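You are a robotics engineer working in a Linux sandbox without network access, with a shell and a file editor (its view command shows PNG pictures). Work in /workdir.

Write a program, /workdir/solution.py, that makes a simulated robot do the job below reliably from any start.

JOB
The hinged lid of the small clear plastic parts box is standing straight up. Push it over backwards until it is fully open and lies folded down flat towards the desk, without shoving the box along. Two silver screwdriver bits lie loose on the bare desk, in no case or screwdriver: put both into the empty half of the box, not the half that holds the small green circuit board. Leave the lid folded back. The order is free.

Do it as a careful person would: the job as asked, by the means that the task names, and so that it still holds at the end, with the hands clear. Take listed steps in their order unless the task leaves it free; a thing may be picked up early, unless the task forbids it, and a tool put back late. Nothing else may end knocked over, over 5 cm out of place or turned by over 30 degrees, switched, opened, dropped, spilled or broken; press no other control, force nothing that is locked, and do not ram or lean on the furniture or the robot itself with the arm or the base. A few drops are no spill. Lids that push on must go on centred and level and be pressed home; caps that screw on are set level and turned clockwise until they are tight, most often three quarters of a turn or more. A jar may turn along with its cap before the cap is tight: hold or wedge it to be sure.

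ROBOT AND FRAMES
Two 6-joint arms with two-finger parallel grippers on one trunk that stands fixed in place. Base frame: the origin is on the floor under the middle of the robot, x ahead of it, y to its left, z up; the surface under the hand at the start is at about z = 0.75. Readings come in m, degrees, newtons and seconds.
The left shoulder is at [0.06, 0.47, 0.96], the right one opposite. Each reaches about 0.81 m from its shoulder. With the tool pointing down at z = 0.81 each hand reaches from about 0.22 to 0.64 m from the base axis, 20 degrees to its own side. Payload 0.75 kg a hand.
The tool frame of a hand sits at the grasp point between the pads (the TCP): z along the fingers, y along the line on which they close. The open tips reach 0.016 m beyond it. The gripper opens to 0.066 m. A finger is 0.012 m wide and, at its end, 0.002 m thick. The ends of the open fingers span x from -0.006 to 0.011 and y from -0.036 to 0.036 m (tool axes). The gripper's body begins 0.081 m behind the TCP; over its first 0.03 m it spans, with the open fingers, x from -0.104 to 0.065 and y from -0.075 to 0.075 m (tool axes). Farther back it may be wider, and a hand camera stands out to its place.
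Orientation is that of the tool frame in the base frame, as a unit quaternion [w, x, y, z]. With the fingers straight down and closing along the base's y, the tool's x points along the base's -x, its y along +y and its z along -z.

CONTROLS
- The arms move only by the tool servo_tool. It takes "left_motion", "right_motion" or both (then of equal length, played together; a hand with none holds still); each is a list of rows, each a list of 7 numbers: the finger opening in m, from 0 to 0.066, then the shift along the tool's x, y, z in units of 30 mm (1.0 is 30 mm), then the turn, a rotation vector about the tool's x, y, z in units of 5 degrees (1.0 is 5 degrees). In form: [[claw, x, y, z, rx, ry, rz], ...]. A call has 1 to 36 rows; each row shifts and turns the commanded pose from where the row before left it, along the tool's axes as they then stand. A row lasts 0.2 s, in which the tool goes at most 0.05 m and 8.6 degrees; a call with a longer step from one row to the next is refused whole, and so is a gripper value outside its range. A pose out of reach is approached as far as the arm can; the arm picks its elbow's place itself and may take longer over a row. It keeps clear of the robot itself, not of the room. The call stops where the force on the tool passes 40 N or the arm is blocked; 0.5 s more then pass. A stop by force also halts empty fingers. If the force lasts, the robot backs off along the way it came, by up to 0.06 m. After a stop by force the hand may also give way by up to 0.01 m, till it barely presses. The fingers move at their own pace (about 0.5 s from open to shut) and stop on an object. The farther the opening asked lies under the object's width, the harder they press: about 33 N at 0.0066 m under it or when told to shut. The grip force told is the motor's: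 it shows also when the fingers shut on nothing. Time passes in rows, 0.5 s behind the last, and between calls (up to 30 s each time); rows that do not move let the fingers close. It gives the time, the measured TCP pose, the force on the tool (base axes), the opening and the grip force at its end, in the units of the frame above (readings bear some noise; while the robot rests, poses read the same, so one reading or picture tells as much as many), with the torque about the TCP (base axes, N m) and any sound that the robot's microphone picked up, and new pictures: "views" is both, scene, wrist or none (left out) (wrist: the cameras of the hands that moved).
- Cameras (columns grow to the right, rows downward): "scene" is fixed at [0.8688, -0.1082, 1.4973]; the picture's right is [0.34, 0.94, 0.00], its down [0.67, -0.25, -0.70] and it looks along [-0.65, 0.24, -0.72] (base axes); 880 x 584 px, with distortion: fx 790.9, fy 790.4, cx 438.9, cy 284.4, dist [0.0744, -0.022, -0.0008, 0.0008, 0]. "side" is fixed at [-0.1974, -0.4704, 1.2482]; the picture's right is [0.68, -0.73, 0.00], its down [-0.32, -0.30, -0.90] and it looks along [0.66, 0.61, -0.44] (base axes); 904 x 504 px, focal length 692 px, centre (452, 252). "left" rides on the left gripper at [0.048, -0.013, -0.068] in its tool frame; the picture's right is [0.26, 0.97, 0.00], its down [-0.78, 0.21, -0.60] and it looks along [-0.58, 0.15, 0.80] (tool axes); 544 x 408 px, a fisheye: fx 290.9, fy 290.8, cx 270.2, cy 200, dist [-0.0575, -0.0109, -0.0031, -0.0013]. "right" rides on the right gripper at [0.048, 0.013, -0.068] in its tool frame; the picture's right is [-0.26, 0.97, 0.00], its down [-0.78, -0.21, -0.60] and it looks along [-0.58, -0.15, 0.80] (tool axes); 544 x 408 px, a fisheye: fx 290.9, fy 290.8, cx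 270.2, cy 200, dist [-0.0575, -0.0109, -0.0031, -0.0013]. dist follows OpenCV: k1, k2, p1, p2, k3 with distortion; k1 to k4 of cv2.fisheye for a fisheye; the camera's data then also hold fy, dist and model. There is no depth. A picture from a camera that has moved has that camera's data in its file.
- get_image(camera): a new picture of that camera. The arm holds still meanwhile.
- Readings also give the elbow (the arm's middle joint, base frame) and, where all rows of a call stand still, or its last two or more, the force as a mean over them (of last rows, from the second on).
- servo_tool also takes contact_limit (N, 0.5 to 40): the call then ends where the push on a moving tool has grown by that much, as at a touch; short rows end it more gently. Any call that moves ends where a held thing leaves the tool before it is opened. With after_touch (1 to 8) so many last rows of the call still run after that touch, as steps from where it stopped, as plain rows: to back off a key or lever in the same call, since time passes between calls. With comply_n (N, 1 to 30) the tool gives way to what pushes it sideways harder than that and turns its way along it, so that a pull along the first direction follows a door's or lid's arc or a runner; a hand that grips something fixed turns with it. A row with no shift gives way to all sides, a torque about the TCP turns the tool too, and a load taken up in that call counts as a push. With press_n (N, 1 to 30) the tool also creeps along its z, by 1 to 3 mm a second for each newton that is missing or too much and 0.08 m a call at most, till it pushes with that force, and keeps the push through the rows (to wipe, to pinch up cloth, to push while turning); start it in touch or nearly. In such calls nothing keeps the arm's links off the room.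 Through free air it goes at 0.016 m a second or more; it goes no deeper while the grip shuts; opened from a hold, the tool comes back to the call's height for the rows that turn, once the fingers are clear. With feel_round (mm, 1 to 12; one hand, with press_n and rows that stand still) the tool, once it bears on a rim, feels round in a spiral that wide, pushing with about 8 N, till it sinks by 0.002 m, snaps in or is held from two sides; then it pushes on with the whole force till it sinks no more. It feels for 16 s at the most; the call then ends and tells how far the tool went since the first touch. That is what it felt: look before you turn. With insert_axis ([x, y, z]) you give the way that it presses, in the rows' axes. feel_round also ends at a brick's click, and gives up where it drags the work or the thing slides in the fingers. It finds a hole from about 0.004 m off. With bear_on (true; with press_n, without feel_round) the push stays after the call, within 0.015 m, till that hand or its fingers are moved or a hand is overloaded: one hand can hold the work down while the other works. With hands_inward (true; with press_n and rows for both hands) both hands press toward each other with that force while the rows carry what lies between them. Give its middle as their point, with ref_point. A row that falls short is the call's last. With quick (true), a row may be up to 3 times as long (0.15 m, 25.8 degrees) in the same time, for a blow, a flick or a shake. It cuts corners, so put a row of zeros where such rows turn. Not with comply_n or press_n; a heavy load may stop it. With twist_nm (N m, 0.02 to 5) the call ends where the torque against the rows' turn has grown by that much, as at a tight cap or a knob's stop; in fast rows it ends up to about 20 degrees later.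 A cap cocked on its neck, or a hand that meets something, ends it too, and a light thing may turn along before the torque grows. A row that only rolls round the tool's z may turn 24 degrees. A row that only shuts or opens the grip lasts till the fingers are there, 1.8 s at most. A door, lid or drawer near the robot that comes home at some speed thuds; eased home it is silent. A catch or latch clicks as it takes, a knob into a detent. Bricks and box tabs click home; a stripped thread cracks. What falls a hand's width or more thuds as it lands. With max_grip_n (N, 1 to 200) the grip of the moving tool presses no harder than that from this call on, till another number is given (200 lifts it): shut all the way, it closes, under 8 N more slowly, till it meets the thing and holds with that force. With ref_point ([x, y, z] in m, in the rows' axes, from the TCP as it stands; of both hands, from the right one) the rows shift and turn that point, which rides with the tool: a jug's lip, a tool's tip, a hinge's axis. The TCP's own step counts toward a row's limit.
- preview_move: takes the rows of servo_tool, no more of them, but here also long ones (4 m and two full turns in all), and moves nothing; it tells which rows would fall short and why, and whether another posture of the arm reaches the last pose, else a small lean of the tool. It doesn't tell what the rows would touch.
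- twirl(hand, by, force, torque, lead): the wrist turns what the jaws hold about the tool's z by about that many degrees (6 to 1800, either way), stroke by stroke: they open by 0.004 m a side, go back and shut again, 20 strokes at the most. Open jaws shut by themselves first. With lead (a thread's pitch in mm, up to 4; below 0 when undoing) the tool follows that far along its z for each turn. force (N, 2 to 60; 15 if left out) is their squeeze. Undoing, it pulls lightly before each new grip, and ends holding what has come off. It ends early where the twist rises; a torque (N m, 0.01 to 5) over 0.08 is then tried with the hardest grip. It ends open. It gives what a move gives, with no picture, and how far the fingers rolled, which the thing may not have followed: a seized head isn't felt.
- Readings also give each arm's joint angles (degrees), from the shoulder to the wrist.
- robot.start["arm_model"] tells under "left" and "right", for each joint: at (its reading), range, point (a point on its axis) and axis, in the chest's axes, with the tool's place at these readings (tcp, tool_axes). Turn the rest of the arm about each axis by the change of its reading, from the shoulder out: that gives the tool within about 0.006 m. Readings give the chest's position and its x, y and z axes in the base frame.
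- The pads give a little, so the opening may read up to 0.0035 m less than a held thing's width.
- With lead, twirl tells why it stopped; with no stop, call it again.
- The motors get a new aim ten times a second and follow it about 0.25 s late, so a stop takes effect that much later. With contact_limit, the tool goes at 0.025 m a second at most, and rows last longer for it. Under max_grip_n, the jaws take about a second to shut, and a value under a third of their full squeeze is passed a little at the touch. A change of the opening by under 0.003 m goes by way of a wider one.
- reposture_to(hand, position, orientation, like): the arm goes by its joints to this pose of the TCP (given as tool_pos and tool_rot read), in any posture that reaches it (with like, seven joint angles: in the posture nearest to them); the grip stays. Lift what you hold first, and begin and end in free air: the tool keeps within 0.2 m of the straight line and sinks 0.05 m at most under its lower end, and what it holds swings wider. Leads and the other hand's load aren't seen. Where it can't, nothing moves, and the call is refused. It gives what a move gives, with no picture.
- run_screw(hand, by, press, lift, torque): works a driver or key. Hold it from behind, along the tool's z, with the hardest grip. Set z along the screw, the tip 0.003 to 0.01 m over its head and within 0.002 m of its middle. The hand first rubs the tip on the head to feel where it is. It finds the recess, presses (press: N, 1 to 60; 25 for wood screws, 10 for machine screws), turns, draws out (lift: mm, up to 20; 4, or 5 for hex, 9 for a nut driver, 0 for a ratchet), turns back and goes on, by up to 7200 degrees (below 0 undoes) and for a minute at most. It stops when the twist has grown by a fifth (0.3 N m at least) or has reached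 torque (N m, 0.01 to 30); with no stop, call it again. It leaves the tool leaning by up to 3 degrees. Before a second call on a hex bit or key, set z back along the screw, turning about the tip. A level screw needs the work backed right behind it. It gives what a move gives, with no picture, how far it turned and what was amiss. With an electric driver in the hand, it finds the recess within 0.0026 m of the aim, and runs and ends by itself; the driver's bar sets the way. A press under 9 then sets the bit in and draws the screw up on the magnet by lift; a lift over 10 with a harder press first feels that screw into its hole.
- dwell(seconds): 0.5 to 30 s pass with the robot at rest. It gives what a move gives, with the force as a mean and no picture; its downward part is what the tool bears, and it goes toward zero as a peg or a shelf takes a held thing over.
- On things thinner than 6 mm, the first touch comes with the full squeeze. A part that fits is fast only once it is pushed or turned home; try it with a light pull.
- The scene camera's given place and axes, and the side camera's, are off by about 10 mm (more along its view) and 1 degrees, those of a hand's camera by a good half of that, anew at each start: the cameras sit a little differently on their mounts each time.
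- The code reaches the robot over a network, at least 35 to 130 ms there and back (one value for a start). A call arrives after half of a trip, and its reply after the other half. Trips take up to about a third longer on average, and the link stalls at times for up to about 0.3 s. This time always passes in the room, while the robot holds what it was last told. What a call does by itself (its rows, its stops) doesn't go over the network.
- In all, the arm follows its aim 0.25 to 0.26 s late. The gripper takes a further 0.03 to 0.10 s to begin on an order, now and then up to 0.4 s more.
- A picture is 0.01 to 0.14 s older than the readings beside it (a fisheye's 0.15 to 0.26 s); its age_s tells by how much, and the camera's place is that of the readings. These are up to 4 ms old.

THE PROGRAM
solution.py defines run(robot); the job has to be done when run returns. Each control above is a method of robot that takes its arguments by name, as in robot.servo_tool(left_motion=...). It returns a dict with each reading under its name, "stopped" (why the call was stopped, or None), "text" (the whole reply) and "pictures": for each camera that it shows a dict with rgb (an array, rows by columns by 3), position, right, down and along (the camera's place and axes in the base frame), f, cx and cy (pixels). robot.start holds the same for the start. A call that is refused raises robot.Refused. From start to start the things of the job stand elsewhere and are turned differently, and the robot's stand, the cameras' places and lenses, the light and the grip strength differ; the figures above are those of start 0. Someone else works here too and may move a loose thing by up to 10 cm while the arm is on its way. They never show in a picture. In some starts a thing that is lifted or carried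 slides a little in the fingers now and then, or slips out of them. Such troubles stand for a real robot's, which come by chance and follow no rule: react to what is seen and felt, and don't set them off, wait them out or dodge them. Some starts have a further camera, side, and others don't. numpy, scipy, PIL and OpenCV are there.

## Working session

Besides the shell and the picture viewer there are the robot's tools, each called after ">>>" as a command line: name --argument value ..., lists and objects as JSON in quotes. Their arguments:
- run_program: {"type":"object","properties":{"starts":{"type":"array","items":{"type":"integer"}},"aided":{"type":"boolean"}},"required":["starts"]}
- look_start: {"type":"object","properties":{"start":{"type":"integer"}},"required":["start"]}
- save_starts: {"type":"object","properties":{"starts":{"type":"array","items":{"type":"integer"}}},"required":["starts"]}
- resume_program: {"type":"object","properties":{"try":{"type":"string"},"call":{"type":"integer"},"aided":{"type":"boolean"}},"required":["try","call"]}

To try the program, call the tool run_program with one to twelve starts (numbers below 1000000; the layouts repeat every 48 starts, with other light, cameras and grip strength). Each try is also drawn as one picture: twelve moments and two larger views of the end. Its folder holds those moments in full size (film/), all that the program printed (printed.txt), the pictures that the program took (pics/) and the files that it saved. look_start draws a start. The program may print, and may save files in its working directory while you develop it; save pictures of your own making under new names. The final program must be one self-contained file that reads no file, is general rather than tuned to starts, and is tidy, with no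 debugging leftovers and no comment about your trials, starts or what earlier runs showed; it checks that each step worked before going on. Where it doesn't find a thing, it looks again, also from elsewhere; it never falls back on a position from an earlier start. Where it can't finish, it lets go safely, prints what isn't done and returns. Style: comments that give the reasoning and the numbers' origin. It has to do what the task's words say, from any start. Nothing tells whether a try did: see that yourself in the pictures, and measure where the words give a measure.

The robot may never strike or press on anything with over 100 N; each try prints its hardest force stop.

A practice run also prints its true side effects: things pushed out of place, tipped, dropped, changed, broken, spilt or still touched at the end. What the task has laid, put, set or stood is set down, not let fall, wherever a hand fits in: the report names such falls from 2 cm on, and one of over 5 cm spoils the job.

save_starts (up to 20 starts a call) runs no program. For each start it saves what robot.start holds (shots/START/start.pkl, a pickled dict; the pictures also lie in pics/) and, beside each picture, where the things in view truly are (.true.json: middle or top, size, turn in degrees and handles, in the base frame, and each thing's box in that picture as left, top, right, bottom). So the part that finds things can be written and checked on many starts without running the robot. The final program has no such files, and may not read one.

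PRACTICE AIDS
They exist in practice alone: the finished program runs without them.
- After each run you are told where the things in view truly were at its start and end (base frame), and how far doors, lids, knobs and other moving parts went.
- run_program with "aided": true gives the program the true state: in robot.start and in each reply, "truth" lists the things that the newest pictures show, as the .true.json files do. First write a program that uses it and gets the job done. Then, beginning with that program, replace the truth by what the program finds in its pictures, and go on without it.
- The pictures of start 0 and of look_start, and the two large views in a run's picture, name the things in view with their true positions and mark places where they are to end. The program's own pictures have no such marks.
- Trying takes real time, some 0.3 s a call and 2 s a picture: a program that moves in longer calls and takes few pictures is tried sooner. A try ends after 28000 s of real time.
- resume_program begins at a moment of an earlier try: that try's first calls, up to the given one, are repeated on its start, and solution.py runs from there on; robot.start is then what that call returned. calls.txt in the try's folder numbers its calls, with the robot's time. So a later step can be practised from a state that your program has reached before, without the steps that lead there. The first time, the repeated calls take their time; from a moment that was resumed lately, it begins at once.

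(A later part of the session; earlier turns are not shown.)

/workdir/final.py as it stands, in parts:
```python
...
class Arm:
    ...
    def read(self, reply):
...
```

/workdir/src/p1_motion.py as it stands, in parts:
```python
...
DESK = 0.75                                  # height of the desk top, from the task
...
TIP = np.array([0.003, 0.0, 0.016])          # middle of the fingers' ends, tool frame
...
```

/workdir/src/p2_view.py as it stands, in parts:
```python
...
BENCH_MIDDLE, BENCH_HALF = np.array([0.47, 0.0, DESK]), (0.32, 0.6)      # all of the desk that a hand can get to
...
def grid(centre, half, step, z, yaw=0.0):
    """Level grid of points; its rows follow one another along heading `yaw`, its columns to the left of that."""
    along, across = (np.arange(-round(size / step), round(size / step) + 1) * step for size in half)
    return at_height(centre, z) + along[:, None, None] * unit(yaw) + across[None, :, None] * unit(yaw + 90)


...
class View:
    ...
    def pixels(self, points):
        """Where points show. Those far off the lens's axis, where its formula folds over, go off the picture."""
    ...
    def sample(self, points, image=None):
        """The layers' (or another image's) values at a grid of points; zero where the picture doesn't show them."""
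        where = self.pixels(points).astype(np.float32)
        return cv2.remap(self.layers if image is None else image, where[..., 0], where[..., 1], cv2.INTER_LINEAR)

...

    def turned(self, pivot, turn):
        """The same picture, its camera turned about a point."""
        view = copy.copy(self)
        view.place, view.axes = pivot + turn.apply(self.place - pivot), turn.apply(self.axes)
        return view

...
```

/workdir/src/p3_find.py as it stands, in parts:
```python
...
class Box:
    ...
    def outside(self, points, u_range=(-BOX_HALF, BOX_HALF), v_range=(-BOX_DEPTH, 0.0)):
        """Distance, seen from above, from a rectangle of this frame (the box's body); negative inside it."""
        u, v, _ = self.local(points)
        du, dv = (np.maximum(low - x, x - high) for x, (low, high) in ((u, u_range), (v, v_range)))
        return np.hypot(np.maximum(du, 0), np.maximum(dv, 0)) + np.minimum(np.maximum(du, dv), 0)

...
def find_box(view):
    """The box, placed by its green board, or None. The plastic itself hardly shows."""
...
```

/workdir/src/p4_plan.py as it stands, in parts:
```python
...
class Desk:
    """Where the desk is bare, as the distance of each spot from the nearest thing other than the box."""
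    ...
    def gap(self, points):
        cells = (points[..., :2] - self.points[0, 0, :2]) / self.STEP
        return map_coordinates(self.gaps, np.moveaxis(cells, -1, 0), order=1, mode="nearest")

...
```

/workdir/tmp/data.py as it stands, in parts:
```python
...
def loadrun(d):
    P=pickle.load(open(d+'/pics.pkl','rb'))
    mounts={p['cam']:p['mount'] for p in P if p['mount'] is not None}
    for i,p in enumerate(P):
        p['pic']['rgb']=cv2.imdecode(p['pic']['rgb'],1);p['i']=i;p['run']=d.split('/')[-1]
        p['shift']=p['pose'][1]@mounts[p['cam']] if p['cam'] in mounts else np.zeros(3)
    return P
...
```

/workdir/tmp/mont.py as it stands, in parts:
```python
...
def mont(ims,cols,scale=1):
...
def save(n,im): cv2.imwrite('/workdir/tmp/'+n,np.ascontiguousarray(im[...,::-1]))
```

```bash
cd /workdir && cat src/p4_plan.py
```

```text
from p3_find import *
from scipy.ndimage import binary_opening, distance_transform_edt, gaussian_filter1d, map_coordinates
from scipy.sparse import coo_matrix
from scipy.sparse.csgraph import dijkstra
# ---8<---

TALL = DESK + 0.1                            # things other than bare wood are taken to be this high
CARRY = DESK + 0.042                         # over the box's walls, yet a bit that slips has not far to fall
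FARTHEST = 0.69                              # from the shoulder, with the fingers leaning by 33 degrees

Pose = namedtuple("Pose", "tip yaw lean cost")


def hand_points(opening):
    """Points on the underside of the hand, from the middle of the fingertips (tool frame, from its outline)."""
    points = []
    for back in (0.0, 0.01, 0.02, 0.032, 0.045, 0.056, 0.068, 0.082):        # the fingers widen over 68 mm
        share = min(back / 0.068, 1.0)
        for x in np.linspace(-0.005 - 0.026 * share, 0.005 + 0.02 * share, 3):
            points += [[x, side * (opening / 2 + 0.002 + 0.025 * share), -back] for side in (-1, 1)]
    for xs, ys, back in ((np.linspace(-0.035, 0.03, 5), np.linspace(-0.075, 0.075, 9), 0.097),      # rail
                         (np.linspace(0.04, 0.065, 3), np.linspace(-0.025, 0.025, 3), 0.084),       # hand camera
                         (np.linspace(-0.107, -0.05, 4), np.linspace(-0.025, 0.025, 3), 0.111)):    # housing opposite
        points += [[x, y, -back] for x in xs for y in ys]
    return np.array(points)


class Desk:
    """Where the desk is bare, as the distance of each spot from the nearest thing other than the box."""

    STEP = 0.005

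    def __init__(self, views, box):
        self.points = grid(BENCH_MIDDLE, BENCH_HALF, self.STEP, DESK)
        bare = box.outside(self.points) < 0.012
        for view in views:
            near = np.linalg.norm(self.points - view.place, axis=-1) < 0.38
            bare |= binary_opening((view.sample(self.points)[..., 2] > 0.5) & near, np.ones((3, 3)))
        things = binary_opening(~bare, np.ones((3, 3)))      # what is under 15 mm wide is flat: bits, leads
        self.gaps = (distance_transform_edt(~things) - distance_transform_edt(things)) * self.STEP

    def gap(self, points):
        cells = (points[..., :2] - self.points[0, 0, :2]) / self.STEP
        return map_coordinates(self.gaps, np.moveaxis(cells, -1, 0), order=1, mode="nearest")

    def risk(self, points):
        """Cost of having the hand's points low over or beside things of unknown height."""
        beside, above = 0.03 - self.gap(points), TALL + 0.015 - points[..., 2]
        depths = np.clip(np.minimum(beside, above), 0.0, 0.04) / 0.01
        return depths.max() ** 2 + 0.25 * np.sum(depths ** 2)

    def way(self, arm, start, end, box, lid):
        """A way to carry a bit, and whether it may be taken low.

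        It keeps over bare wood and off the lid and the board's half, so that a bit that slips can be picked up again.
        """
        points = self.points[::2, ::2]
        gaps = np.minimum(self.gaps[::2, ::2], box.from_lid(points + (CARRY + 0.02 - DESK) * UP, lid) + 0.05 * (lid >= FOLDED))
        shunned = np.minimum(box.outside(points, u_range=(-BOX_HALF, 0.0)),
                             box.outside(points, v_range=(0.0, LID_LENGTH * (lid >= FOLDED))))
        beyond = np.linalg.norm((points - arm.shoulder)[..., :2], axis=-1) > FARTHEST
        cost = (1 + (np.clip(0.06 - gaps, 0, 0.06) / 0.012) ** 2 + (np.clip(0.03 - shunned, 0, 0.03) / 0.008) ** 2
                + 500 * beyond).ravel()
        flat = points.reshape(-1, 3)
        index = np.arange(len(flat)).reshape(points.shape[:2])
        pairs = np.hstack([[a.ravel(), b.ravel()] for a, b in (
            (index[1:], index[:-1]), (index[:, 1:], index[:, :-1]),
            (index[1:, 1:], index[:-1, :-1]), (index[1:, :-1], index[:-1, 1:]))])
        weights = cost[pairs].sum(axis=0) * np.linalg.norm(flat[pairs[0]] - flat[pairs[1]], axis=1)
        first, last = (np.linalg.norm((flat - point)[:, :2], axis=1).argmin() for point in (start, end))
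        _, towards = dijkstra(coo_matrix((weights, pairs), shape=(len(flat),) * 2), directed=False, indices=last,
                              return_predecessors=True)
        cells = [first]
        while cells[-1] != last:
            cells.append(towards[cells[-1]])
        way = gaussian_filter1d(flat[cells], 1.5, axis=0, mode="nearest")[2:-2:2]
        return list(way) + [end], gaps.ravel()[cells].min() > 0.008


def best_pose(arm, options, opening, desk, clearance):
    """The cheapest of the options that the arm reaches and that keeps clear of the box, or None.

    clearance(points) is the distance from the box's parts. The hand is truly up to 6 degrees from where it is
    read, so what is needed grows with the distance from the fingertips: 3 mm there, 12 mm at the rail.
    """
    outline, rated = hand_points(opening), []
    needed = 0.003 + 0.075 * np.linalg.norm(outline, axis=1)
    for option in options:
        axes = attitude(option.yaw, option.lean)
        if arm.stretch(option.tip, axes) > REACH or abs(wrap(option.yaw - arm.bearing(option.tip))) > 160:
            continue
        points = option.tip + outline @ axes.T
        spare = (clearance(points) / needed).min()
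        if spare > 1.0:
            cost = option.cost + desk.risk(points) + 4 * max(2.5 - spare, 0.0) ** 2
            rated.append(option._replace(cost=cost))
    for option in sorted(rated, key=lambda option: option.cost):
        if arm.joints_allow(option.tip, option.lean):
            return option
    return None


def leans(yaw, pitches, rolls):
    """(lean, pitch, roll) for the fingers tilted along the hand's heading and across it."""
    return [((pitch * unit(yaw) + roll * unit(yaw + 90))[:2], pitch, roll) for pitch in pitches for roll in rolls]


def plan_grasp(arm, bit, desk, box, lid, failed=()):
    """A tilt along the bit is harmless, and the pads turn a bit that lies askew; a tilt across it lifts one finger.

    `failed` holds the headings with which this bit has been missed.
    """
    options = []
    for skew in range(-45, 46, 15):
        for yaw in (bit.axis + skew, bit.axis + skew + 180):
            cost = (skew / 22) ** 2 + 5 * sum(abs(wrap(yaw - other)) < 10 for other in failed)
            options += [Pose(at_height(bit.place, DESK), yaw, lean, cost + (pitch / 12) ** 2 + (roll / 4) ** 2)
                        for lean, pitch, roll in leans(yaw, range(-35, 36, 5), range(-12, 13, 4))]
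    return best_pose(arm, options, 0.024, desk, lambda points: box.clearance(points, lid))


def plan_place(arm, desk, box, taken):
    """In the empty half, beside what lies there. Facing across the hinge keeps the board in the hand's view."""
    options = []
    for u in (0.02, 0.026, 0.032, 0.038):
        for v in (-0.044, -0.038, -0.032):
            tip = box.point(u, v, FLOOR_Z + 0.004)
            crowding = sum((max(0.013 - abs((other - tip) @ box.u), 0.0) / 0.005) ** 2 for other in taken)
            for yaw in (box.yaw + 90, box.yaw - 90):
                options += [Pose(tip, yaw, lean, crowding + (pitch / 14) ** 2 + (roll / 14) ** 2)
                            for lean, pitch, roll in leans(yaw, range(-24, 25, 4), range(-24, 25, 4))
                            if np.hypot(pitch, roll) < 27]
    return best_pose(arm, options, 0.011, desk, lambda points: box.clearance(points, LID_FLAT))


def plan_stopover(giver, taker, desk, box, lid):
    """A bare spot out of the lid's way that both arms reach; the bit is laid pointing at the taker's shoulder."""
    points = desk.points.reshape(-1, 3)
    room = np.minimum(desk.gaps.ravel(), box.outside(points, v_range=(-BOX_DEPTH, LID_LENGTH)) - 0.01)
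    giving, taking = (np.linalg.norm((points - arm.shoulder)[:, :2], axis=1) for arm in (giver, taker))
    cost = ((np.clip(0.07 - room, 0, None) / 0.01) ** 2 + (np.clip(giving - 0.6, 0, None) / 0.04) ** 2
            + (np.clip(taking - 0.58, 0, None) / 0.03) ** 2 + np.linalg.norm(points - giver.tip, axis=1) / 0.1)
    cost[(room < 0.025) | (np.maximum(giving, taking) > FARTHEST - 0.03)] = np.inf
    if not np.isfinite(cost.min()):
        return None
    tip = at_height(points[cost.argmin()], DESK + 0.003)
    options = [Pose(tip, yaw, lean, (pitch / 14) ** 2 + (roll / 14) ** 2)
               for yaw in (taker.bearing(tip), taker.bearing(tip) + 180)
               for lean, pitch, roll in leans(yaw, range(-27, 28, 3), range(-27, 28, 3))]
    return best_pose(giver, options, 0.011, desk, lambda points: box.clearance(points, lid))
```

```bash
cd /workdir && cat src/p5_job.py
```

```text
from p4_plan import *
# ---8<---

PUSH_RADIUS = 0.058                          # far out on the lid, where least force is needed, yet well short of its edge
LID_TIPPED = 60.0                            # leaning forward so far, the lid leaves room for the hand behind it

# From z = 0.9 a hand camera has a clear view of 0.14 by 0.4 m, from 0.05 m behind the fingers on (left side).
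SURVEY_SPOTS = np.array([(0.25, 0.28), (0.36, 0.28), (0.47, 0.28), (0.57, 0.26),
                         (0.56, 0.1), (0.47, 0.08), (0.36, 0.08), (0.25, 0.08)])
SURVEY_CHANGES = [((0.0, 0.0), 0.0), ((0.04, -0.04), -40.0), ((0.02, 0.02), 40.0)]      # shift and heading, in turn


class Job:
    """Looks, does the next thing that is still to be done, and looks again."""

    def __init__(self, robot):
        self.robot = robot
        self.arms = [Arm(robot, "left"), Arm(robot, "right")]
        self.box = self.desk = None
        self.lid = LID_UP                    # as last measured
        self.leads = []                      # loose bits seen from afar, the clearest first
        self.misses = []                     # the poses of grasps that brought nothing up
        self.inside = []                     # where bits were last seen in the empty half
        self.delivered = 0
        self.surveys = self.vain_surveys = 0

    # ---- looking

    def use(self, arm):
        for other in self.arms:
            if other is not arm:
                other.park()

    def box_arm(self):
        return min(self.arms, key=lambda arm: apart(arm.shoulder, self.box.hinge))

    def look(self, arm):
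        turn = Rotation.from_rotvec(Rotation.from_euler("z", arm.bearing(arm.tip), degrees=True).apply(arm.tilt))
        return View(arm.picture(), arm.axes @ arm.mount).turned(arm.tip, turn)

    def survey(self):
        """Both hands go over the desk: finds the box, the loose bits and the bare wood."""
        (shift, yaw), views = SURVEY_CHANGES[self.surveys % len(SURVEY_CHANGES)], []
        self.surveys += 1
        for arm in self.arms:
            self.use(arm)
            side, shots = np.sign(arm.shoulder[1]), []
            for x, y in SURVEY_SPOTS + shift:
                arm.travel(np.array([x, side * y, 0.9]), side * yaw)
                shots.append((arm.picture(), arm.axes))
            if arm.mount is None:
                arm.mount = finger_shift([picture for picture, _ in shots], arm.tcp, arm.axes)
            if arm.mount is None:
                raise Trouble(f"the {arm.side} camera doesn't show its fingertips")
            views += [View(picture, axes @ arm.mount) for picture, axes in shots]
        boxes = [(np.linalg.norm(box.board - view.place), box) for view in views if (box := find_box(view))]
        self.box = min(boxes, key=lambda pair: pair[0])[1] if boxes else self.box_from_afar()
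        self.desk = Desk(views, self.box)
        self.note([bit for view in views for bit in loose_bits(view, self.box)
                   if np.linalg.norm(bit.place - view.place) < 0.31])

    def box_from_afar(self):
        box = find_box(View(self.robot.get_image(camera="scene")["pictures"]["scene"]))
        if box is None:
            self.desk = None                 # calls for a new survey
            raise Trouble("the box is not in sight")
        return box

    def facing_lid(self, arm):
        """The heading across the hinge, backwards if the wrist can roll that far."""
        backwards = self.box.yaw + 90
        return backwards if abs(wrap(backwards - arm.bearing(self.box.hinge))) < 150 else backwards + 180

    def over_box(self, arm):
        """Brings the hand over the box and finds the box from there."""
        self.use(arm)
        for _ in range(4):
            before = self.box
            arm.hover(before.point(0.0, -0.032, DESK), self.facing_lid(arm))
            view = self.look(arm)
            box = find_box(view)
            self.box = box or self.box_from_afar()
            if box and box.matches(before):
                return view
        self.desk = None
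        raise Trouble("the box doesn't show from above")

    def inspect(self, arm):
        """Measures the box's place and the lid's angle.

        The hand is tilted by up to 6 degrees against its readings, which shifts the board by 14 mm from up
        here, and by more from higher up. The tilt is the turn that makes the two heights agree.
        """
        low, low_tip = self.over_box(arm), arm.tip
        arm.move(low_tip - 0.065 * arm.axes[:, 2])
        high = self.look(arm)
        again = find_box(high)
        if again is None or not again.matches(self.box):
            raise Trouble("the box doesn't show in the same place twice")
        sights = [(low, low_tip, self.box.board), (high, arm.tip, again.board)]

        def board_places(tilt):
            turn = Rotation.from_rotvec([*tilt, 0.0])
            return [view.turned(tip, turn).at_level(tip + turn.apply(board - tip), BOARD_Z)
                    for view, tip, board in sights]

        tilt = least_squares(lambda tilt: np.subtract(*board_places(tilt))[:2], [0.0, 0.0], bounds=(-0.15, 0.15)).x
        arm.tilt = arm.tilt + Rotation.from_euler("z", -arm.bearing(arm.tip), degrees=True).apply([*tilt, 0.0])
        views = [view.turned(tip, Rotation.from_rotvec([*tilt, 0.0])) for view, tip, _ in sights]
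        self.box = find_box(views[0]) or Box(board_places(tilt)[0], self.box.yaw)
        self.lid = lid_angle(views, self.box)

    def look_inside(self, arm):
        """Counts the bits in the empty half, from close by."""
        spot = self.box.empty_half + 0.008 * unit(yaw_and_lean(arm.axes)[0])
        arm.move(spot - 0.075 * arm.axes[:, 2], step=0.012, via=[at_height(arm.tip, CARRY)])
        view = self.look(arm)
        self.inside = bits_inside(view, find_box(view) or self.box)

    def note(self, bits):
        """Adds sightings to the leads. The hands' tilt errors put the same bit up to 3 cm apart in two pictures."""
        for bit in sorted(bits, key=lambda bit: -bit.quality):
            if self.worth_trying(bit) and all(apart(bit.place, lead.place) > 0.03 for lead in self.leads):
                self.leads.append(bit)
        self.leads.sort(key=lambda lead: -lead.quality)

    def failed_yaws(self, bit):
        return [miss.yaw for miss in self.misses if apart(miss.tip, bit.place) < 0.02]

    def worth_trying(self, bit):
        """It lies on bare wood and hasn't kept escaping the fingers. Most faint sightings are glints on other things."""
        return self.desk.gap(bit.place[None])[0] > 0 and len(self.failed_yaws(bit)) < (6 if bit.quality > 0.09 else 2)

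    def bits_near(self, arm, point, radius):
        """The loose bits round a point, the clearest first."""
        return [bit for bit in loose_bits(self.look(arm), self.box)
                if apart(bit.place, point) < radius and self.worth_trying(bit)]

    # ---- the lid

    def stroke(self, arm, path):
        """Comes down at the path's start with shut fingers and follows it slowly."""
        yaw = self.facing_lid(arm)
        options = [Pose(path[-1], yaw, lean, (pitch / 6) ** 2 + (roll / 8) ** 2)
                   for lean, pitch, roll in leans(yaw, range(-27, 28, 3), range(-27, 28, 3))]
        pose = best_pose(arm, options, 0.0, self.desk, lambda points: np.ones(len(points)))
        if pose is None:
            raise Trouble("the lid is out of reach")
        arm.travel(at_height(path[0], TRAVEL), pose.yaw, pose.lean, opening=0.0)
        arm.move(path[0], pose.yaw, pose.lean, step=0.012)
        arm.move(path[-1], pose.yaw, pose.lean, step=0.006, via=path[1:-1])

    def arc(self, start, end):
        """The fingertips' way round the hinge, led in from 35 mm off. They touch the lid 7 mm from their middle."""
        box, sense = self.box, np.sign(end - start)
        points = [box.hinge + PUSH_RADIUS * box.along_lid(angle) - sense * 0.007 * np.sin(np.radians(angle)) * box.v
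                  for angle in np.linspace(start, end, 16)]
        return [points[0] - sense * 0.03 * box.v] + points

    def fold_lid(self, arm):
        """Round the hinge till just short of its stop, then down by feel."""
        *path, _, end = self.arc(min(self.lid, 150.0), LID_FLAT)
        self.stroke(arm, path + [end + 0.008 * UP])
        arm.lower(end[2] + arm.tip[2] - arm.lowest())

    def tip_lid(self, arm):
        path = self.arc(self.lid, LID_TIPPED)
        self.stroke(arm, path + [path[-1] + 0.015 * self.box.v + 0.01 * UP])

    def raise_lid(self, arm):
        """Stands a lid up that leans forward.

        Its edge meets the fingers' side and has to rise, at first by 0.6 of its way back. The fingers rise
        more steeply, so that their friction lifts it; else the two would jam and the box be shoved.
        """
        edge = self.box.hinge + LID_LENGTH * self.box.along_lid(self.lid)
        self.stroke(arm, [edge - 0.037 * self.box.v - 0.045 * UP, self.box.point(0.0, -0.003, HINGE_Z + 0.071)])

    def in_lids_way(self, arm, bit):
        """Whether the folded lid would lie over the bit, or so close beside it that it is hard to pick up."""
        if self.box.outside(bit.place, v_range=(0.0, LID_LENGTH)) > 0.05:
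            return False
        pose = plan_grasp(arm, bit, self.desk, self.box, LID_FLAT)
        return pose is None or pose.cost > 10 or self.box.outside(bit.place, v_range=(0.0, LID_LENGTH)) < 0.02

    def bit_behind_lid(self, arm):
        """The bit that is in the lid's way, or None. Looks from three places along the lid, which shows edge-on."""
        behind, seen = self.box.point(0.0, 0.045, DESK), []
        along = min((self.box.yaw, self.box.yaw + 180), key=lambda yaw: abs(wrap(yaw - arm.bearing(behind))))
        for shift in (-0.055, 0.0, 0.055):
            arm.hover(behind + shift * unit(along), along)
            seen += self.bits_near(arm, behind, 0.12)
        # A glint on something tall moves from picture to picture; the sightings of a bit add up.
        return next((bit for bit in sorted(seen, key=lambda bit: -bit.quality)
                     if sum(other.quality for other in seen if apart(other.place, bit.place) < 0.008) > 0.1
                     and self.in_lids_way(arm, bit)), None)

    def open_lid(self):
        """One step towards the folded lid; the next one begins by measuring what came of it."""
        arm = self.box_arm()
        self.inspect(arm)
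        if self.lid >= FOLDED:
            return
        bit = self.bit_behind_lid(arm)
        if bit is None:
            self.inspect(arm)
            (self.raise_lid if self.lid < 80 else self.fold_lid)(arm)
            return
        # A cost over 22 means that the hand is squeezed between the lid and something else.
        now, tipped = (plan_grasp(arm, bit, self.desk, self.box, angle) for angle in (self.lid, LID_TIPPED))
        if self.lid > 80 and tipped and (now is None or now.cost > max(22, tipped.cost + 5)):
            self.inspect(arm)
            self.tip_lid(arm)
        else:
            self.pick(arm, bit)

    # ---- the bits

    def pick(self, arm, bit):
        """Comes down over the bit, looking again on the way, and pinches its shank."""
        pose = plan_grasp(arm, bit, self.desk, self.box, self.lid, self.failed_yaws(bit))
        if pose is None:
            raise Trouble("the hand doesn't fit over the bit")
        self.leads = [bit] + [lead for lead in self.leads if apart(lead.place, bit.place) > 0.035]
        self.misses.append(pose)
        arm.travel(at_height(bit.place, TRAVEL), pose.yaw, pose.lean, opening=0.03)
        # The hand's tilt error shifts what its camera sees by less and less as the fingertips come down to it.
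        arm.move(at_height(bit.place, DESK + 0.075), pose.yaw, pose.lean, step=0.015)
        bit, thick_end = next(iter(self.bits_near(arm, bit.place, 0.025)), bit), 0.0
        for height in (0.045, 0.022):
            arm.move(at_height(bit.place, DESK + height), pose.yaw, pose.lean, step=0.015)
            bit, thicker = trace_bit(self.look(arm), bit)
            if bit is None:
                raise Trouble("the bit is no longer where it was")
            thick_end += thicker
        self.straddle(arm, bit, pose, 0.0045 * np.clip(thick_end / 0.6, -1.0, 1.0))
        # Tilted fingers touch the desk with one tip only. Nearly shut, both come down to it, and they must
        # stay there while they pinch: above the hexagon's corners they would slide off it.
        arm.grip(0.008)
        arm.lower(arm.tip[2] - 0.002)
        arm.grip(PINCH)
        if arm.holds():
            arm.rise(CARRY)
        if not arm.holds():
            arm.grip(0.012)
            raise Trouble("the fingers missed the bit")
        self.misses.pop()
        self.leads.pop(0)

    def straddle(self, arm, bit, pose, to_shank):
        """Stands the open fingers on the desk either side of the shank, whose middle is `to_shank` along the bit."""
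        arm.opening = 0.02 + 0.012 * abs(np.sin(np.radians(pose.yaw - bit.axis)))
        aim = bit.place + to_shank * unit(bit.axis)
        for last in (False, False, True):
            arm.move(at_height(aim, DESK + 0.007), pose.yaw, pose.lean, step=0.003, via=[at_height(aim, DESK + 0.016)])
            arm.lower(DESK - 0.008)
            if arm.lowest() > DESK + 0.008:
                raise Trouble("a finger came down on something beside the bit")
            # Height readings are off by up to 4 mm, which shifts the slanting view as much. Now the desk is known.
            seen, _ = trace_bit(self.look(arm), bit._replace(place=at_height(bit.place, arm.lowest() + 0.002)))
            if seen is None or last:
                return
            # Tilted along the bit, the fingertips bite nearer their low corner.
            bite = arm.tip - 0.005 * arm.axes[2, 0] * arm.axes[:, 0]
            bit, miss = seen, at_height(seen.place + to_shank * unit(seen.axis) - bite, 0.0)
            if abs(miss @ unit(bit.axis)) < 0.003 and abs(miss @ unit(bit.axis + 90)) < 0.005:
                return
            aim = aim + miss
            arm.move(at_height(arm.tip, DESK + 0.016), pose.yaw, pose.lean, step=0.006)

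    def fetch(self, lead):
        """Checks a lead from right above, with the arm that has the shortest reach to it and to the box."""
        able = [arm for arm in self.arms if apart(arm.shoulder, lead.place) < FARTHEST + 0.02]
        if not able:
            return
        arm = min(able, key=lambda arm: max(apart(arm.shoulder, lead.place), apart(arm.shoulder, self.box.empty_half)))
        self.use(arm)
        # Tall things stand at the desk's ends; the camera sees 0.15 m to either side.
        spot = np.clip(lead.place, [0.0, -0.31, 0.0], [1.0, 0.31, 1.0])
        arm.hover(spot, arm.bearing(spot))
        bits = self.bits_near(arm, lead.place, 0.13)
        self.note(bits)
        bit = next((bit for bit in bits if apart(bit.place, lead.place) < 0.04), None)
        if bit:
            self.pick(arm, bit)

    def carry(self, arm, pose):
        way, low = self.desk.way(arm, arm.tip, pose.tip, self.box, self.lid)
        height = CARRY if low else TRAVEL
        arm.rise(height)
        way = [at_height(point, height) for point in way]
        arm.move(way[-1], pose.yaw, pose.lean, step=0.016, via=way[:-1])
        if not low:
            arm.move(at_height(pose.tip, CARRY), pose.yaw, pose.lean, step=0.016)
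        if not arm.holds():
            raise Trouble("the bit slipped out")

    def set_down(self, arm, pose):
        """Down by feel, and open in two stages, so that the bit is neither let fall nor flicked."""
        arm.move(pose.tip + 0.005 * UP, pose.yaw, pose.lean, step=0.004, via=[pose.tip + 0.028 * UP])
        arm.lower(pose.tip[2] - 0.009)
        arm.relax()
        if not arm.holds():
            raise Trouble("the bit slipped out")
        arm.grip(0.007)
        arm.grip(0.011)
        self.vain_surveys = 0

    def lay_aside(self, arm):
        """On the bare desk, out of the lid's way, where the arm that is nearer the box can take the bit up again."""
        pose = plan_stopover(arm, self.box_arm(), self.desk, self.box, self.lid)
        if pose is None:
            raise Trouble("there is no free spot for the bit")
        self.carry(arm, pose)
        self.set_down(arm, pose)
        self.leads.insert(0, Bit(at_height(pose.tip, BIT_Z), pose.yaw, 1.0))

    def put_in_box(self, arm, pose):
        """Stops over the empty half to find the box once more, as this hand sees it in this posture."""
        self.carry(arm, pose._replace(tip=self.box.point(0.026, -0.038, CARRY) + 0.012 * unit(pose.yaw)))
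        box = find_box(self.look(arm))
        if box is None or not box.matches(self.box):
            self.over_box(arm)
            raise Trouble("the box is no longer where it was")
        self.box = box
        pose = plan_place(arm, self.desk, box, self.inside)
        if pose is None:
            return self.lay_aside(arm)
        self.set_down(arm, pose)
        self.delivered += 1
        self.look_inside(arm)

    def deliver(self, arm):
        pose = plan_place(arm, self.desk, self.box, self.inside) if self.lid >= FOLDED else None
        try:
            if pose:
                self.put_in_box(arm, pose)
            else:
                self.lay_aside(arm)
        except Trouble:
            if not arm.holds():
                self.leads.insert(0, Bit(at_height(arm.tip, BIT_Z), 0.0, 1.0))
            raise

    # ---- the whole job

    def step(self):
        """Does the next thing; False when nothing is left to do. The lid comes first: it is in the hands' way."""
        holder = next((arm for arm in self.arms if arm.holds()), None)
        if self.desk is None:
            self.survey()
        elif holder:
            self.deliver(holder)
        elif self.lid < FOLDED:
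            self.open_lid()
        elif min(self.delivered, len(self.inside)) >= 2:
            return False
        elif self.leads:
            self.fetch(self.leads.pop(0))
        elif self.vain_surveys < (1 if max(self.delivered, len(self.inside)) >= 2 else len(SURVEY_CHANGES)):
            self.vain_surveys += 1
            self.survey()
        else:
            return False
        return True

    def attempt(self, action, *arguments):
        """The action's result, or None if it went wrong."""
        try:
            return action(*arguments)
        except (Trouble, self.robot.Refused) as trouble:
            print(f"Setback: {trouble}.")
            return None

    def let_go(self, arm):
        """A bit that is still in the hand is lowered onto whatever lies below it."""
        if arm.holds():
            arm.lower(DESK - 0.006)
            arm.grip(0.011)

    def work(self):
        for _ in range(50):                  # the job takes 5 to 14 steps; the rest are for false leads and retries
            if self.attempt(self.step) is False:
                break
        for arm in self.arms:
            self.attempt(self.let_go, arm)
            self.attempt(arm.park)
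        undone = [] if self.lid >= FOLDED else ["the lid is not folded flat"]
        if min(self.delivered, len(self.inside)) < 2:
            undone.append(f"of the two bits, {self.delivered} went into the box and {len(self.inside)} show there")
        print("Not done: " + "; ".join(undone) + "." if undone else "Done: the lid lies flat and both bits are in the box.")


def run(robot):
    Job(robot).work()
```

```bash
cd /workdir && cat src/dev.py build.py; cat tmp/data.py tmp/mont.py; cat tmp/b2.py; cat tmp/b7.py; ls runs | tail -30
```

```text
"""dev harness: logs calls, pictures (jpeg-free pickles) and truth"""
import sys,pickle,traceback,functools,time
import numpy as np
import p5_job as J
from p5_job import *
LOG=open('dev.txt','w');PICS=[];stack=[];state={'truth':{},'t':0}
def log(*a): print('%6.1f'%state['t'],' '*len(stack),*a,file=LOG,flush=True)
def fmt(x):
    if isinstance(x,Arm): return x.side
    if isinstance(x,Bit): return 'Bit(%s ax%.0f q%.2f)'%(fmt(x.place[:2]),x.axis,x.quality)
    if isinstance(x,Pose): return 'Pose(%s yaw%.0f lean%s c%.1f)'%(fmt(x.tip),wrap(x.yaw),np.round(x.lean),x.cost)
    if isinstance(x,Box): return 'Box(%s %.0f)'%(fmt(x.hinge[:2]),x.yaw)
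    if isinstance(x,np.ndarray): return '['+' '.join('%.4f'%v for v in x.ravel()[:4])+']'
    if isinstance(x,(list,tuple)): return '['+', '.join(fmt(v) for v in x[:8])+']'
    if isinstance(x,(float,np.floating)): return '%.3f'%x
    if isinstance(x,(View,Desk,Job)) or callable(x): return ''
    return str(x)
def trace(owner,name,args=True):
    f=getattr(owner,name)
    @functools.wraps(f)
    def g(*a,**k):
        if args: log('>',name,' '.join(fmt(x) for x in a))
        stack.append(name)
        try: r=f(*a,**k)
        except Exception as e:
            stack.pop()
            if not hasattr(e,'told'): e.told=1;log('!',name,repr(e)[:200])
            raise
        stack.pop()
        if name=='survey': log('<survey',fmt(a[0].box),fmt(a[0].leads),[fmt(x.mount) for x in a[0].arms])
        elif name=='inspect': log('<inspect',fmt(a[0].box),'lid',a[0].lid,'tilt',np.degrees(a[1].tilt[:2]).round(1))
        elif name=='look_inside': log('<inside',fmt(a[0].inside))
        elif r is not None or not args: log('<',name,fmt(r))
        return r
    setattr(owner,name,g)
trace(Arm,'lower')
_way=Desk.way
def way(*a):
    r=_way(*a);log('way low',r[1],len(r[0]));return r
Desk.way=way
class Spy:
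    def __init__(s,r): s.r=r;s.start=r.start;s.Refused=r.Refused;s.note(r.start);s.last={}
    def note(s,rep):
        for t in rep.get('truth') or []:
            state['truth'][t['name']+('*' if 'top' in t and 'box' in t['name'] else '')]=t
    def servo_tool(s,**k):
        rep=s.r.servo_tool(**k);state['t']=rep['time_s'];side='left' if 'left_motion' in k else 'right'
        w,x,y,z=rep[side+'_tool_rot'];R=Rotation.from_quat([x,y,z,w]).as_matrix();tip=np.array(rep[side+'_tool_pos'])+R@TIP
        s.last[side]=(np.array(rep[side+'_tool_pos']),R)
        if stack and stack[-1]!='survey' or rep['stopped']: log('.',side[0],fmt(tip),'w%.4f g%.0f'%(rep[side+'_gripper_width'],rep[side+'_grasp_force']),rep[side+'_force'],rep['stopped'] or '',rep.get('sound') or '')
        return rep
    def get_image(s,camera):
        rep=s.r.get_image(camera=camera);s.note(rep)
        T={k:v for k,v in state['truth'].items() if '1.8' in k or 'box' in k or 'board' in k}
        arm={a.side:a for a in state['job'].arms}.get(camera)
        p=dict(rep['pictures'][camera]);p['rgb']=cv2.imencode('.png',p['rgb'])[1]
        PICS.append(dict(pic=p,cam=camera,stack=list(stack),T=T,t=state['t'],pose=s.last.get(camera),mount=arm and arm.mount,lid=state['job'].lid,box=state['job'].box and (state['job'].box.board,state['job'].box.yaw),tilt=arm and arm.tilt,opening=arm and arm.opening))
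        if rep.get('truth') and stack and stack[-1]!='survey':
            g=lambda n,k:T.get(n,{}).get(k)
            log('pic',len(PICS)-1,'lid',g('clear parts box lid','now'),g('clear parts box lid','pivot'),g('clear parts box','yaw'),'f',g('1.8 mm flat bit','centre'),'c',g('1.8 mm cross bit','centre'))
        elif stack and stack[-1]!='survey': log('pic',len(PICS)-1)
        return rep
    def __getattr__(s,n): return getattr(s.r,n)
for n,f in list(vars(Job).items()):
    if callable(f) and n not in ('__init__','use','box_arm','look','facing_lid','failed_yaws','arc','work','note','step','over_box','attempt','worth_trying','let_go') and not n.startswith('_'): trace(Job,n)
for n in ('plan_grasp','plan_place','plan_stopover','best_pose','trace_bit'):
    if hasattr(J,n): trace(J,n,False)
def run(robot):
    spy=Spy(robot);job=Job(spy);state['job']=job
    try: job.work()
    except Exception: print(traceback.format_exc()[-200:]);log(traceback.format_exc())
    pickle.dump(PICS,open('pics.pkl','wb'))
import sys
HEAD='''"""Folds the parts box's lid back and puts the two loose screwdriver bits into the box's empty half.

Everything is found in the hand cameras' pictures: the box by its green board, the bits as steel-grey strips on
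bare wood. The program looks, does the next thing that is still to be done, checks it, and looks again.
"""
import copy
from collections import namedtuple

import cv2
import numpy as np
from scipy.ndimage import binary_opening, distance_transform_edt, gaussian_filter1d, map_coordinates
from scipy.optimize import least_squares
from scipy.sparse import coo_matrix
from scipy.sparse.csgraph import dijkstra
from scipy.spatial.transform import Rotation
'''
parts=[('p1_motion','Motion'),('p2_view','Pictures'),('p3_find','Finding the box, the lid and the bits'),('p4_plan','Planning'),('p5_job','The job')]
out=HEAD
for name,title in parts:
    s=open(f'/workdir/src/{name}.py').read()
    s=s.split('# ---8<---\n')[1] if '---8<---' in s else s.split('import Rotation\n')[1]
    out+=('\n' if name=='p1_motion' else '\n\n')+f'# ==== {title}\n\n'+s.strip('\n')+'\n'
open('/workdir/final.py','w').write(out)
if 'dev' in sys.argv: open('/workdir/solution.py','w').write("import sys;sys.path.insert(0,'/workdir/src')\nfrom dev import run\n")
else: open('/workdir/solution.py','w').write(out)
import sys;sys.path[:0]=['/workdir/tmp','/workdir/src','/workdir']
from mont import *
from p2_view import *
def load007():
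    out=[]
    for s in (7,13,18,25,26,29):
        L=pickle.load(open(f'/workdir/runs/007_start{s}/log.pkl','rb'))
        T={}
        for e in L:
            for t in e['truth']: T.setdefault(t['name']+('*' if 'top' in t and 'box' in t['name'] else ''),t)
        for side in ('left','right'):
            E=[e for e in L if e['side']==side and e['tag']=='survey']
            sh=finger_shift([e['pic'] for e in E],E[-1]['tcp'],E[-1]['axes'])
            for e in L:
                if e['side']==side:
                    e['view']=View(e['pic'],e['axes']@sh);e['s']=s;e['T']=T;out.append(e)
    return out
import glob
def loadrun(d):
    P=pickle.load(open(d+'/pics.pkl','rb'))
    mounts={p['cam']:p['mount'] for p in P if p['mount'] is not None}
    for i,p in enumerate(P):
        p['pic']['rgb']=cv2.imdecode(p['pic']['rgb'],1);p['i']=i;p['run']=d.split('/')[-1]
        p['shift']=p['pose'][1]@mounts[p['cam']] if p['cam'] in mounts else np.zeros(3)
    return P
def view(p): return View(p['pic'],p['shift'])
import pickle,sys,cv2,numpy as np
def mont(ims,cols,scale=1):
    ims=[cv2.resize(i,None,fx=scale,fy=scale,interpolation=cv2.INTER_AREA if scale<1 else cv2.INTER_CUBIC) for i in ims]
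    h=max(i.shape[0] for i in ims);w=max(i.shape[1] for i in ims)
    rows=(len(ims)+cols-1)//cols
    o=np.zeros((rows*h,cols*w,3),np.uint8)
    for k,i in enumerate(ims):
        if i.ndim==2:i=np.dstack([i]*3)
        o[k//cols*h:k//cols*h+i.shape[0],k%cols*w:k%cols*w+i.shape[1]]=i
    return o
def save(n,im): cv2.imwrite('/workdir/tmp/'+n,np.ascontiguousarray(im[...,::-1]))
from data import *
from p4_plan import *
import sys
out=[]
for r in sys.argv[1:]:
    P=loadrun('/workdir/runs/'+r)
    V=[view(p) for p in P if p['stack'][-1]=='survey' and p['cam']!='scene'][:16]
    box=next(b for v in V[::-1] if (b:=find_box(v)))
    d=Desk(V,box)
    pts=grid(BENCH_MIDDLE,BENCH_HALF,0.001,DESK)
    best=np.full(pts.shape[:2],9.0);im=np.zeros(pts.shape[:2]+(3,),np.float32)
    for v in V:
        px=v.pixels(pts);ok=(px[...,1]>0)&(px[...,1]<125)&(px[...,0]>60)&(px[...,0]<484)
        dd=np.where(ok,np.linalg.norm(pts-v.place,axis=-1),9.0)
        m=dd<best;best[m]=dd[m];im[m]=v.sample(pts,v.rgb)[m]
    g=d.gap(pts)
    im[g<0]=im[g<0]*0.5+np.array([110,0,0])
    im=im.astype(np.uint8)
    im[np.abs(g-0.03)<0.0005]=(255,255,0);im[np.abs(g-0.06)<0.0005]=(0,255,0)
    out.append(im[::-1,::-1][90:540,130:1070])
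save('a.png',mont(out,2,0.85))
from data import *
import p3_find,inspect,re
from p4_plan import *
src=re.sub(r"if score < 0\.\d+:","print('%.3f'%score,np.round(np.array(box.local(points[spot[::-1]]))*1000)[:2],end=' ')\n        if score<0:",inspect.getsource(bits_inside)).replace('< 2:','< 3:')
exec(src)
ims=[]
for r in sys.argv[1:]:
    for p in loadrun(r):
        if p['stack'][-1] in('look_inside',):
            v=view(p);b=find_box(v);print(p['run'],p['i'],b is not None,end=' ');b=b or Box(*p['box']);bits_inside(v,b)
            T=p['T'];L=T['clear parts box lid'];tb=Box(np.zeros(3),T['clear parts box']['yaw']);tb.hinge=np.array(L['pivot'])
            print('| true',[np.round(np.array(tb.local(np.array(T[n]['centre'])))*1000)[:2].tolist() for n in ('1.8 mm flat bit','1.8 mm cross bit') if n in T and tb.outside(np.array(T[n]['centre']))<0.01])
            pts=grid(b.empty_half,(0.04,0.045),0.0005,FLOOR_Z+0.002,b.yaw);g=v.sample(pts)[...,0]
            ims+=[v.sample(pts,v.rgb).astype(np.uint8),np.clip((g-np.median(g))*600+100,0,255).astype(np.uint8)]
save('a.png',mont(ims,8))
007_start18
007_start25
007_start26
007_start29
007_start7
008_start13
008_start7
009_start1
009_start2
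009_start25
009_start29
009_start37
009_start7
010_start37
011_start37
012_start37
013_start37
014_start29
014_start37
014_start7
015_start85
015_start97
016_start100
016_start101
016_start104
016_start105
016_start106
016_start107
016_start126
016_start134
```

```bash
cd /workdir/tmp && python b2.py 016_start101 016_start104 016_start107 016_start105 && echo ok
```

```text
ok
```

View /workdir/tmp/a.png

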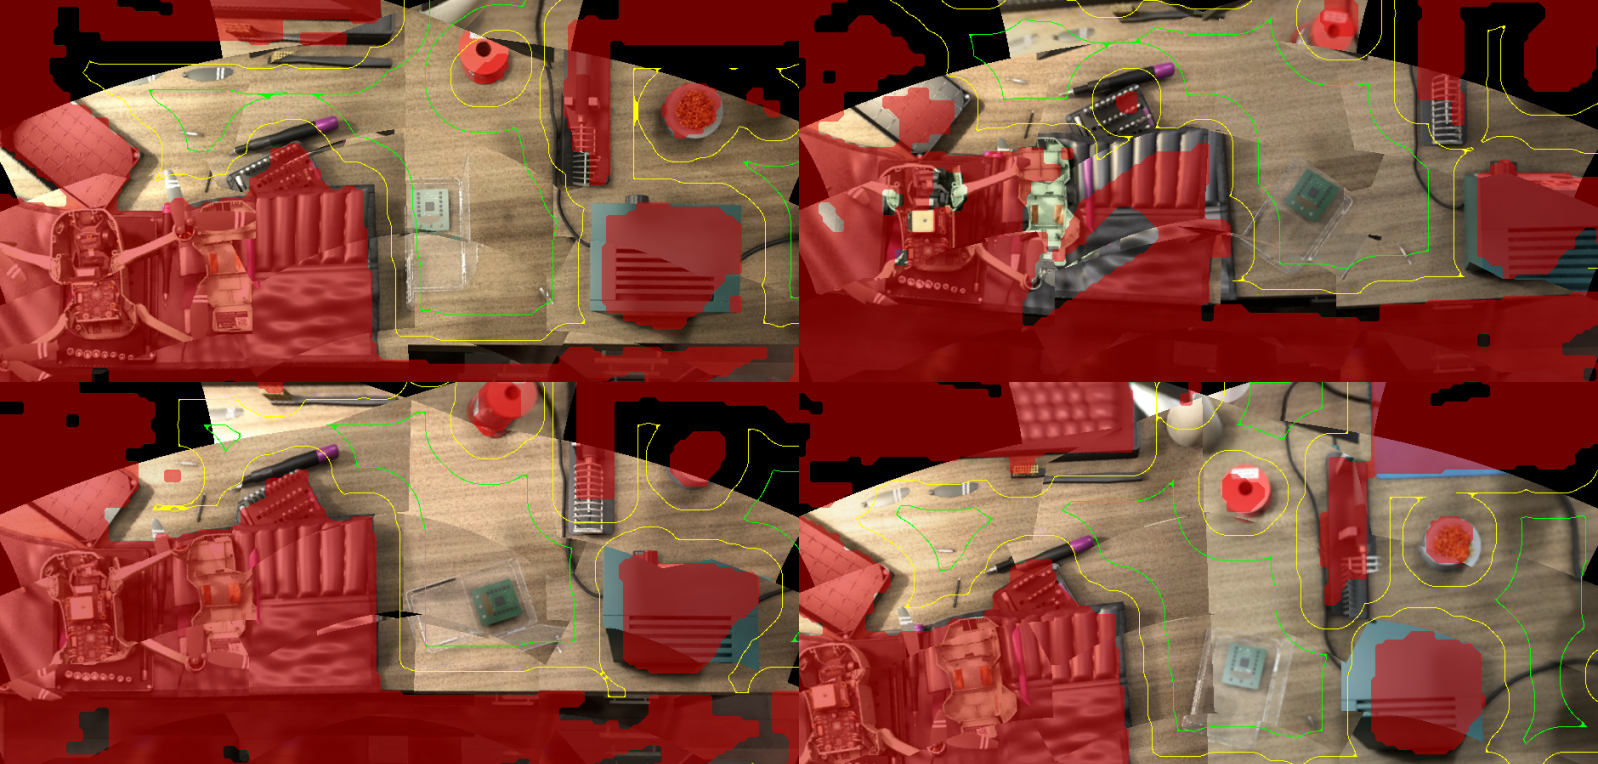

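```bash
cd /workdir && cp -r src tmp/src_v2 && python - <<'E'
import re
def sub(f,a,b,n=1):
    s=open(f).read(); assert s.count(a)>=1,(f,a); open(f,'w').write(s.replace(a,b) if n==0 else s.replace(a,b,n))
f='src/p2_view.py'
sub(f,'''    def turned(self, pivot, turn):''','''    def short_of(self, tip, points):
        """Whether points show in the upper part of a hand's picture, above the row where its fingertips end."""
        columns, rows = np.moveaxis(self.pixels(points), -1, 0)
        return (rows > 0) & (rows < self.pixels(tip)[1] - 40) & (columns > 0) & (columns < self.rgb.shape[1] - 1)

    def turned(self, pivot, turn):''')
f='src/p4_plan.py'
a=open(f).read()
i=a.index('class Desk:');j=a.index('    def gap(self, points):')
a=a[:i]+'''class Desk:
    """Where the desk is bare, as the distance of each spot from the nearest thing other than the box.

    `gaps` counts only things wide enough to be tall, as far as no picture shows wood in their place.
    `room` counts every lead and pin too, as the nearest picture shows them.
    """

    STEP = 0.005

    def __init__(self, views, tips, box):
        self.points = grid(BENCH_MIDDLE, BENCH_HALF, self.STEP, DESK)
        bare = box.outside(self.points) < 0.012
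        spotless, nearest = np.zeros_like(bare), np.full(bare.shape, 0.38)       # farther off, a pixel is over 1.3 mm
        for view, tip in zip(views, tips):
            wood, distance = view.sample(self.points)[..., 2] > 0.5, np.linalg.norm(self.points - view.place, axis=-1)
            bare |= binary_opening(wood & (distance < 0.38), np.ones((3, 3)))
            nearer = view.short_of(tip, self.points) & (distance < nearest)
            spotless[nearer], nearest[nearer] = wood[nearer], distance[nearer]
        things = binary_opening(~bare, np.ones((3, 3)))
        self.gaps = (distance_transform_edt(~things) - distance_transform_edt(things)) * self.STEP
        self.room = distance_transform_edt(spotless) * self.STEP

'''+a[j:]
open(f,'w').write(a)
E
cat > tmp/c1.py <<'E'
from data import *
from p4_plan import *
import sys
out=[]
for r in sys.argv[1:]:
    P=loadrun('/workdir/runs/'+r)
    S=[p for p in P if p['stack'][-1]=='survey' and p['cam']!='scene'][:16]
    V=[view(p) for p in S];tips=[p['pose'][0]+p['pose'][1]@TIP for p in S]
    box=next(b for v in V[::-1] if (b:=find_box(v)))
    d=Desk(V,tips,box)
    pts=grid(BENCH_MIDDLE,BENCH_HALF,0.001,DESK)
    best=np.full(pts.shape[:2],9.0);im=np.zeros(pts.shape[:2]+(3,),np.float32)
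    for v,t in zip(V,tips):
        dd=np.where(v.short_of(t,pts),np.linalg.norm(pts-v.place,axis=-1),9.0)
        m=dd<best;best[m]=dd[m];im[m]=v.sample(pts,v.rgb)[m]
    d.gaps=d.room
    g=d.gap(pts)
    im[g<0.003]=im[g<0.003]*0.5+np.array([110,0,0])
    im=im.astype(np.uint8)
    im[np.abs(g-0.03)<0.0005]=(255,255,0);im[np.abs(g-0.05)<0.0005]=(0,255,0)
    out.append(im[::-1,::-1][90:540,250:950])
save('a.png',mont(out,3,0.75))
E
cd tmp && python c1.py 016_start101 016_start104 016_start107 016_start105 016_start100 016_start106 016_start126 014_start29 014_start37
```

```text
(no output)
```

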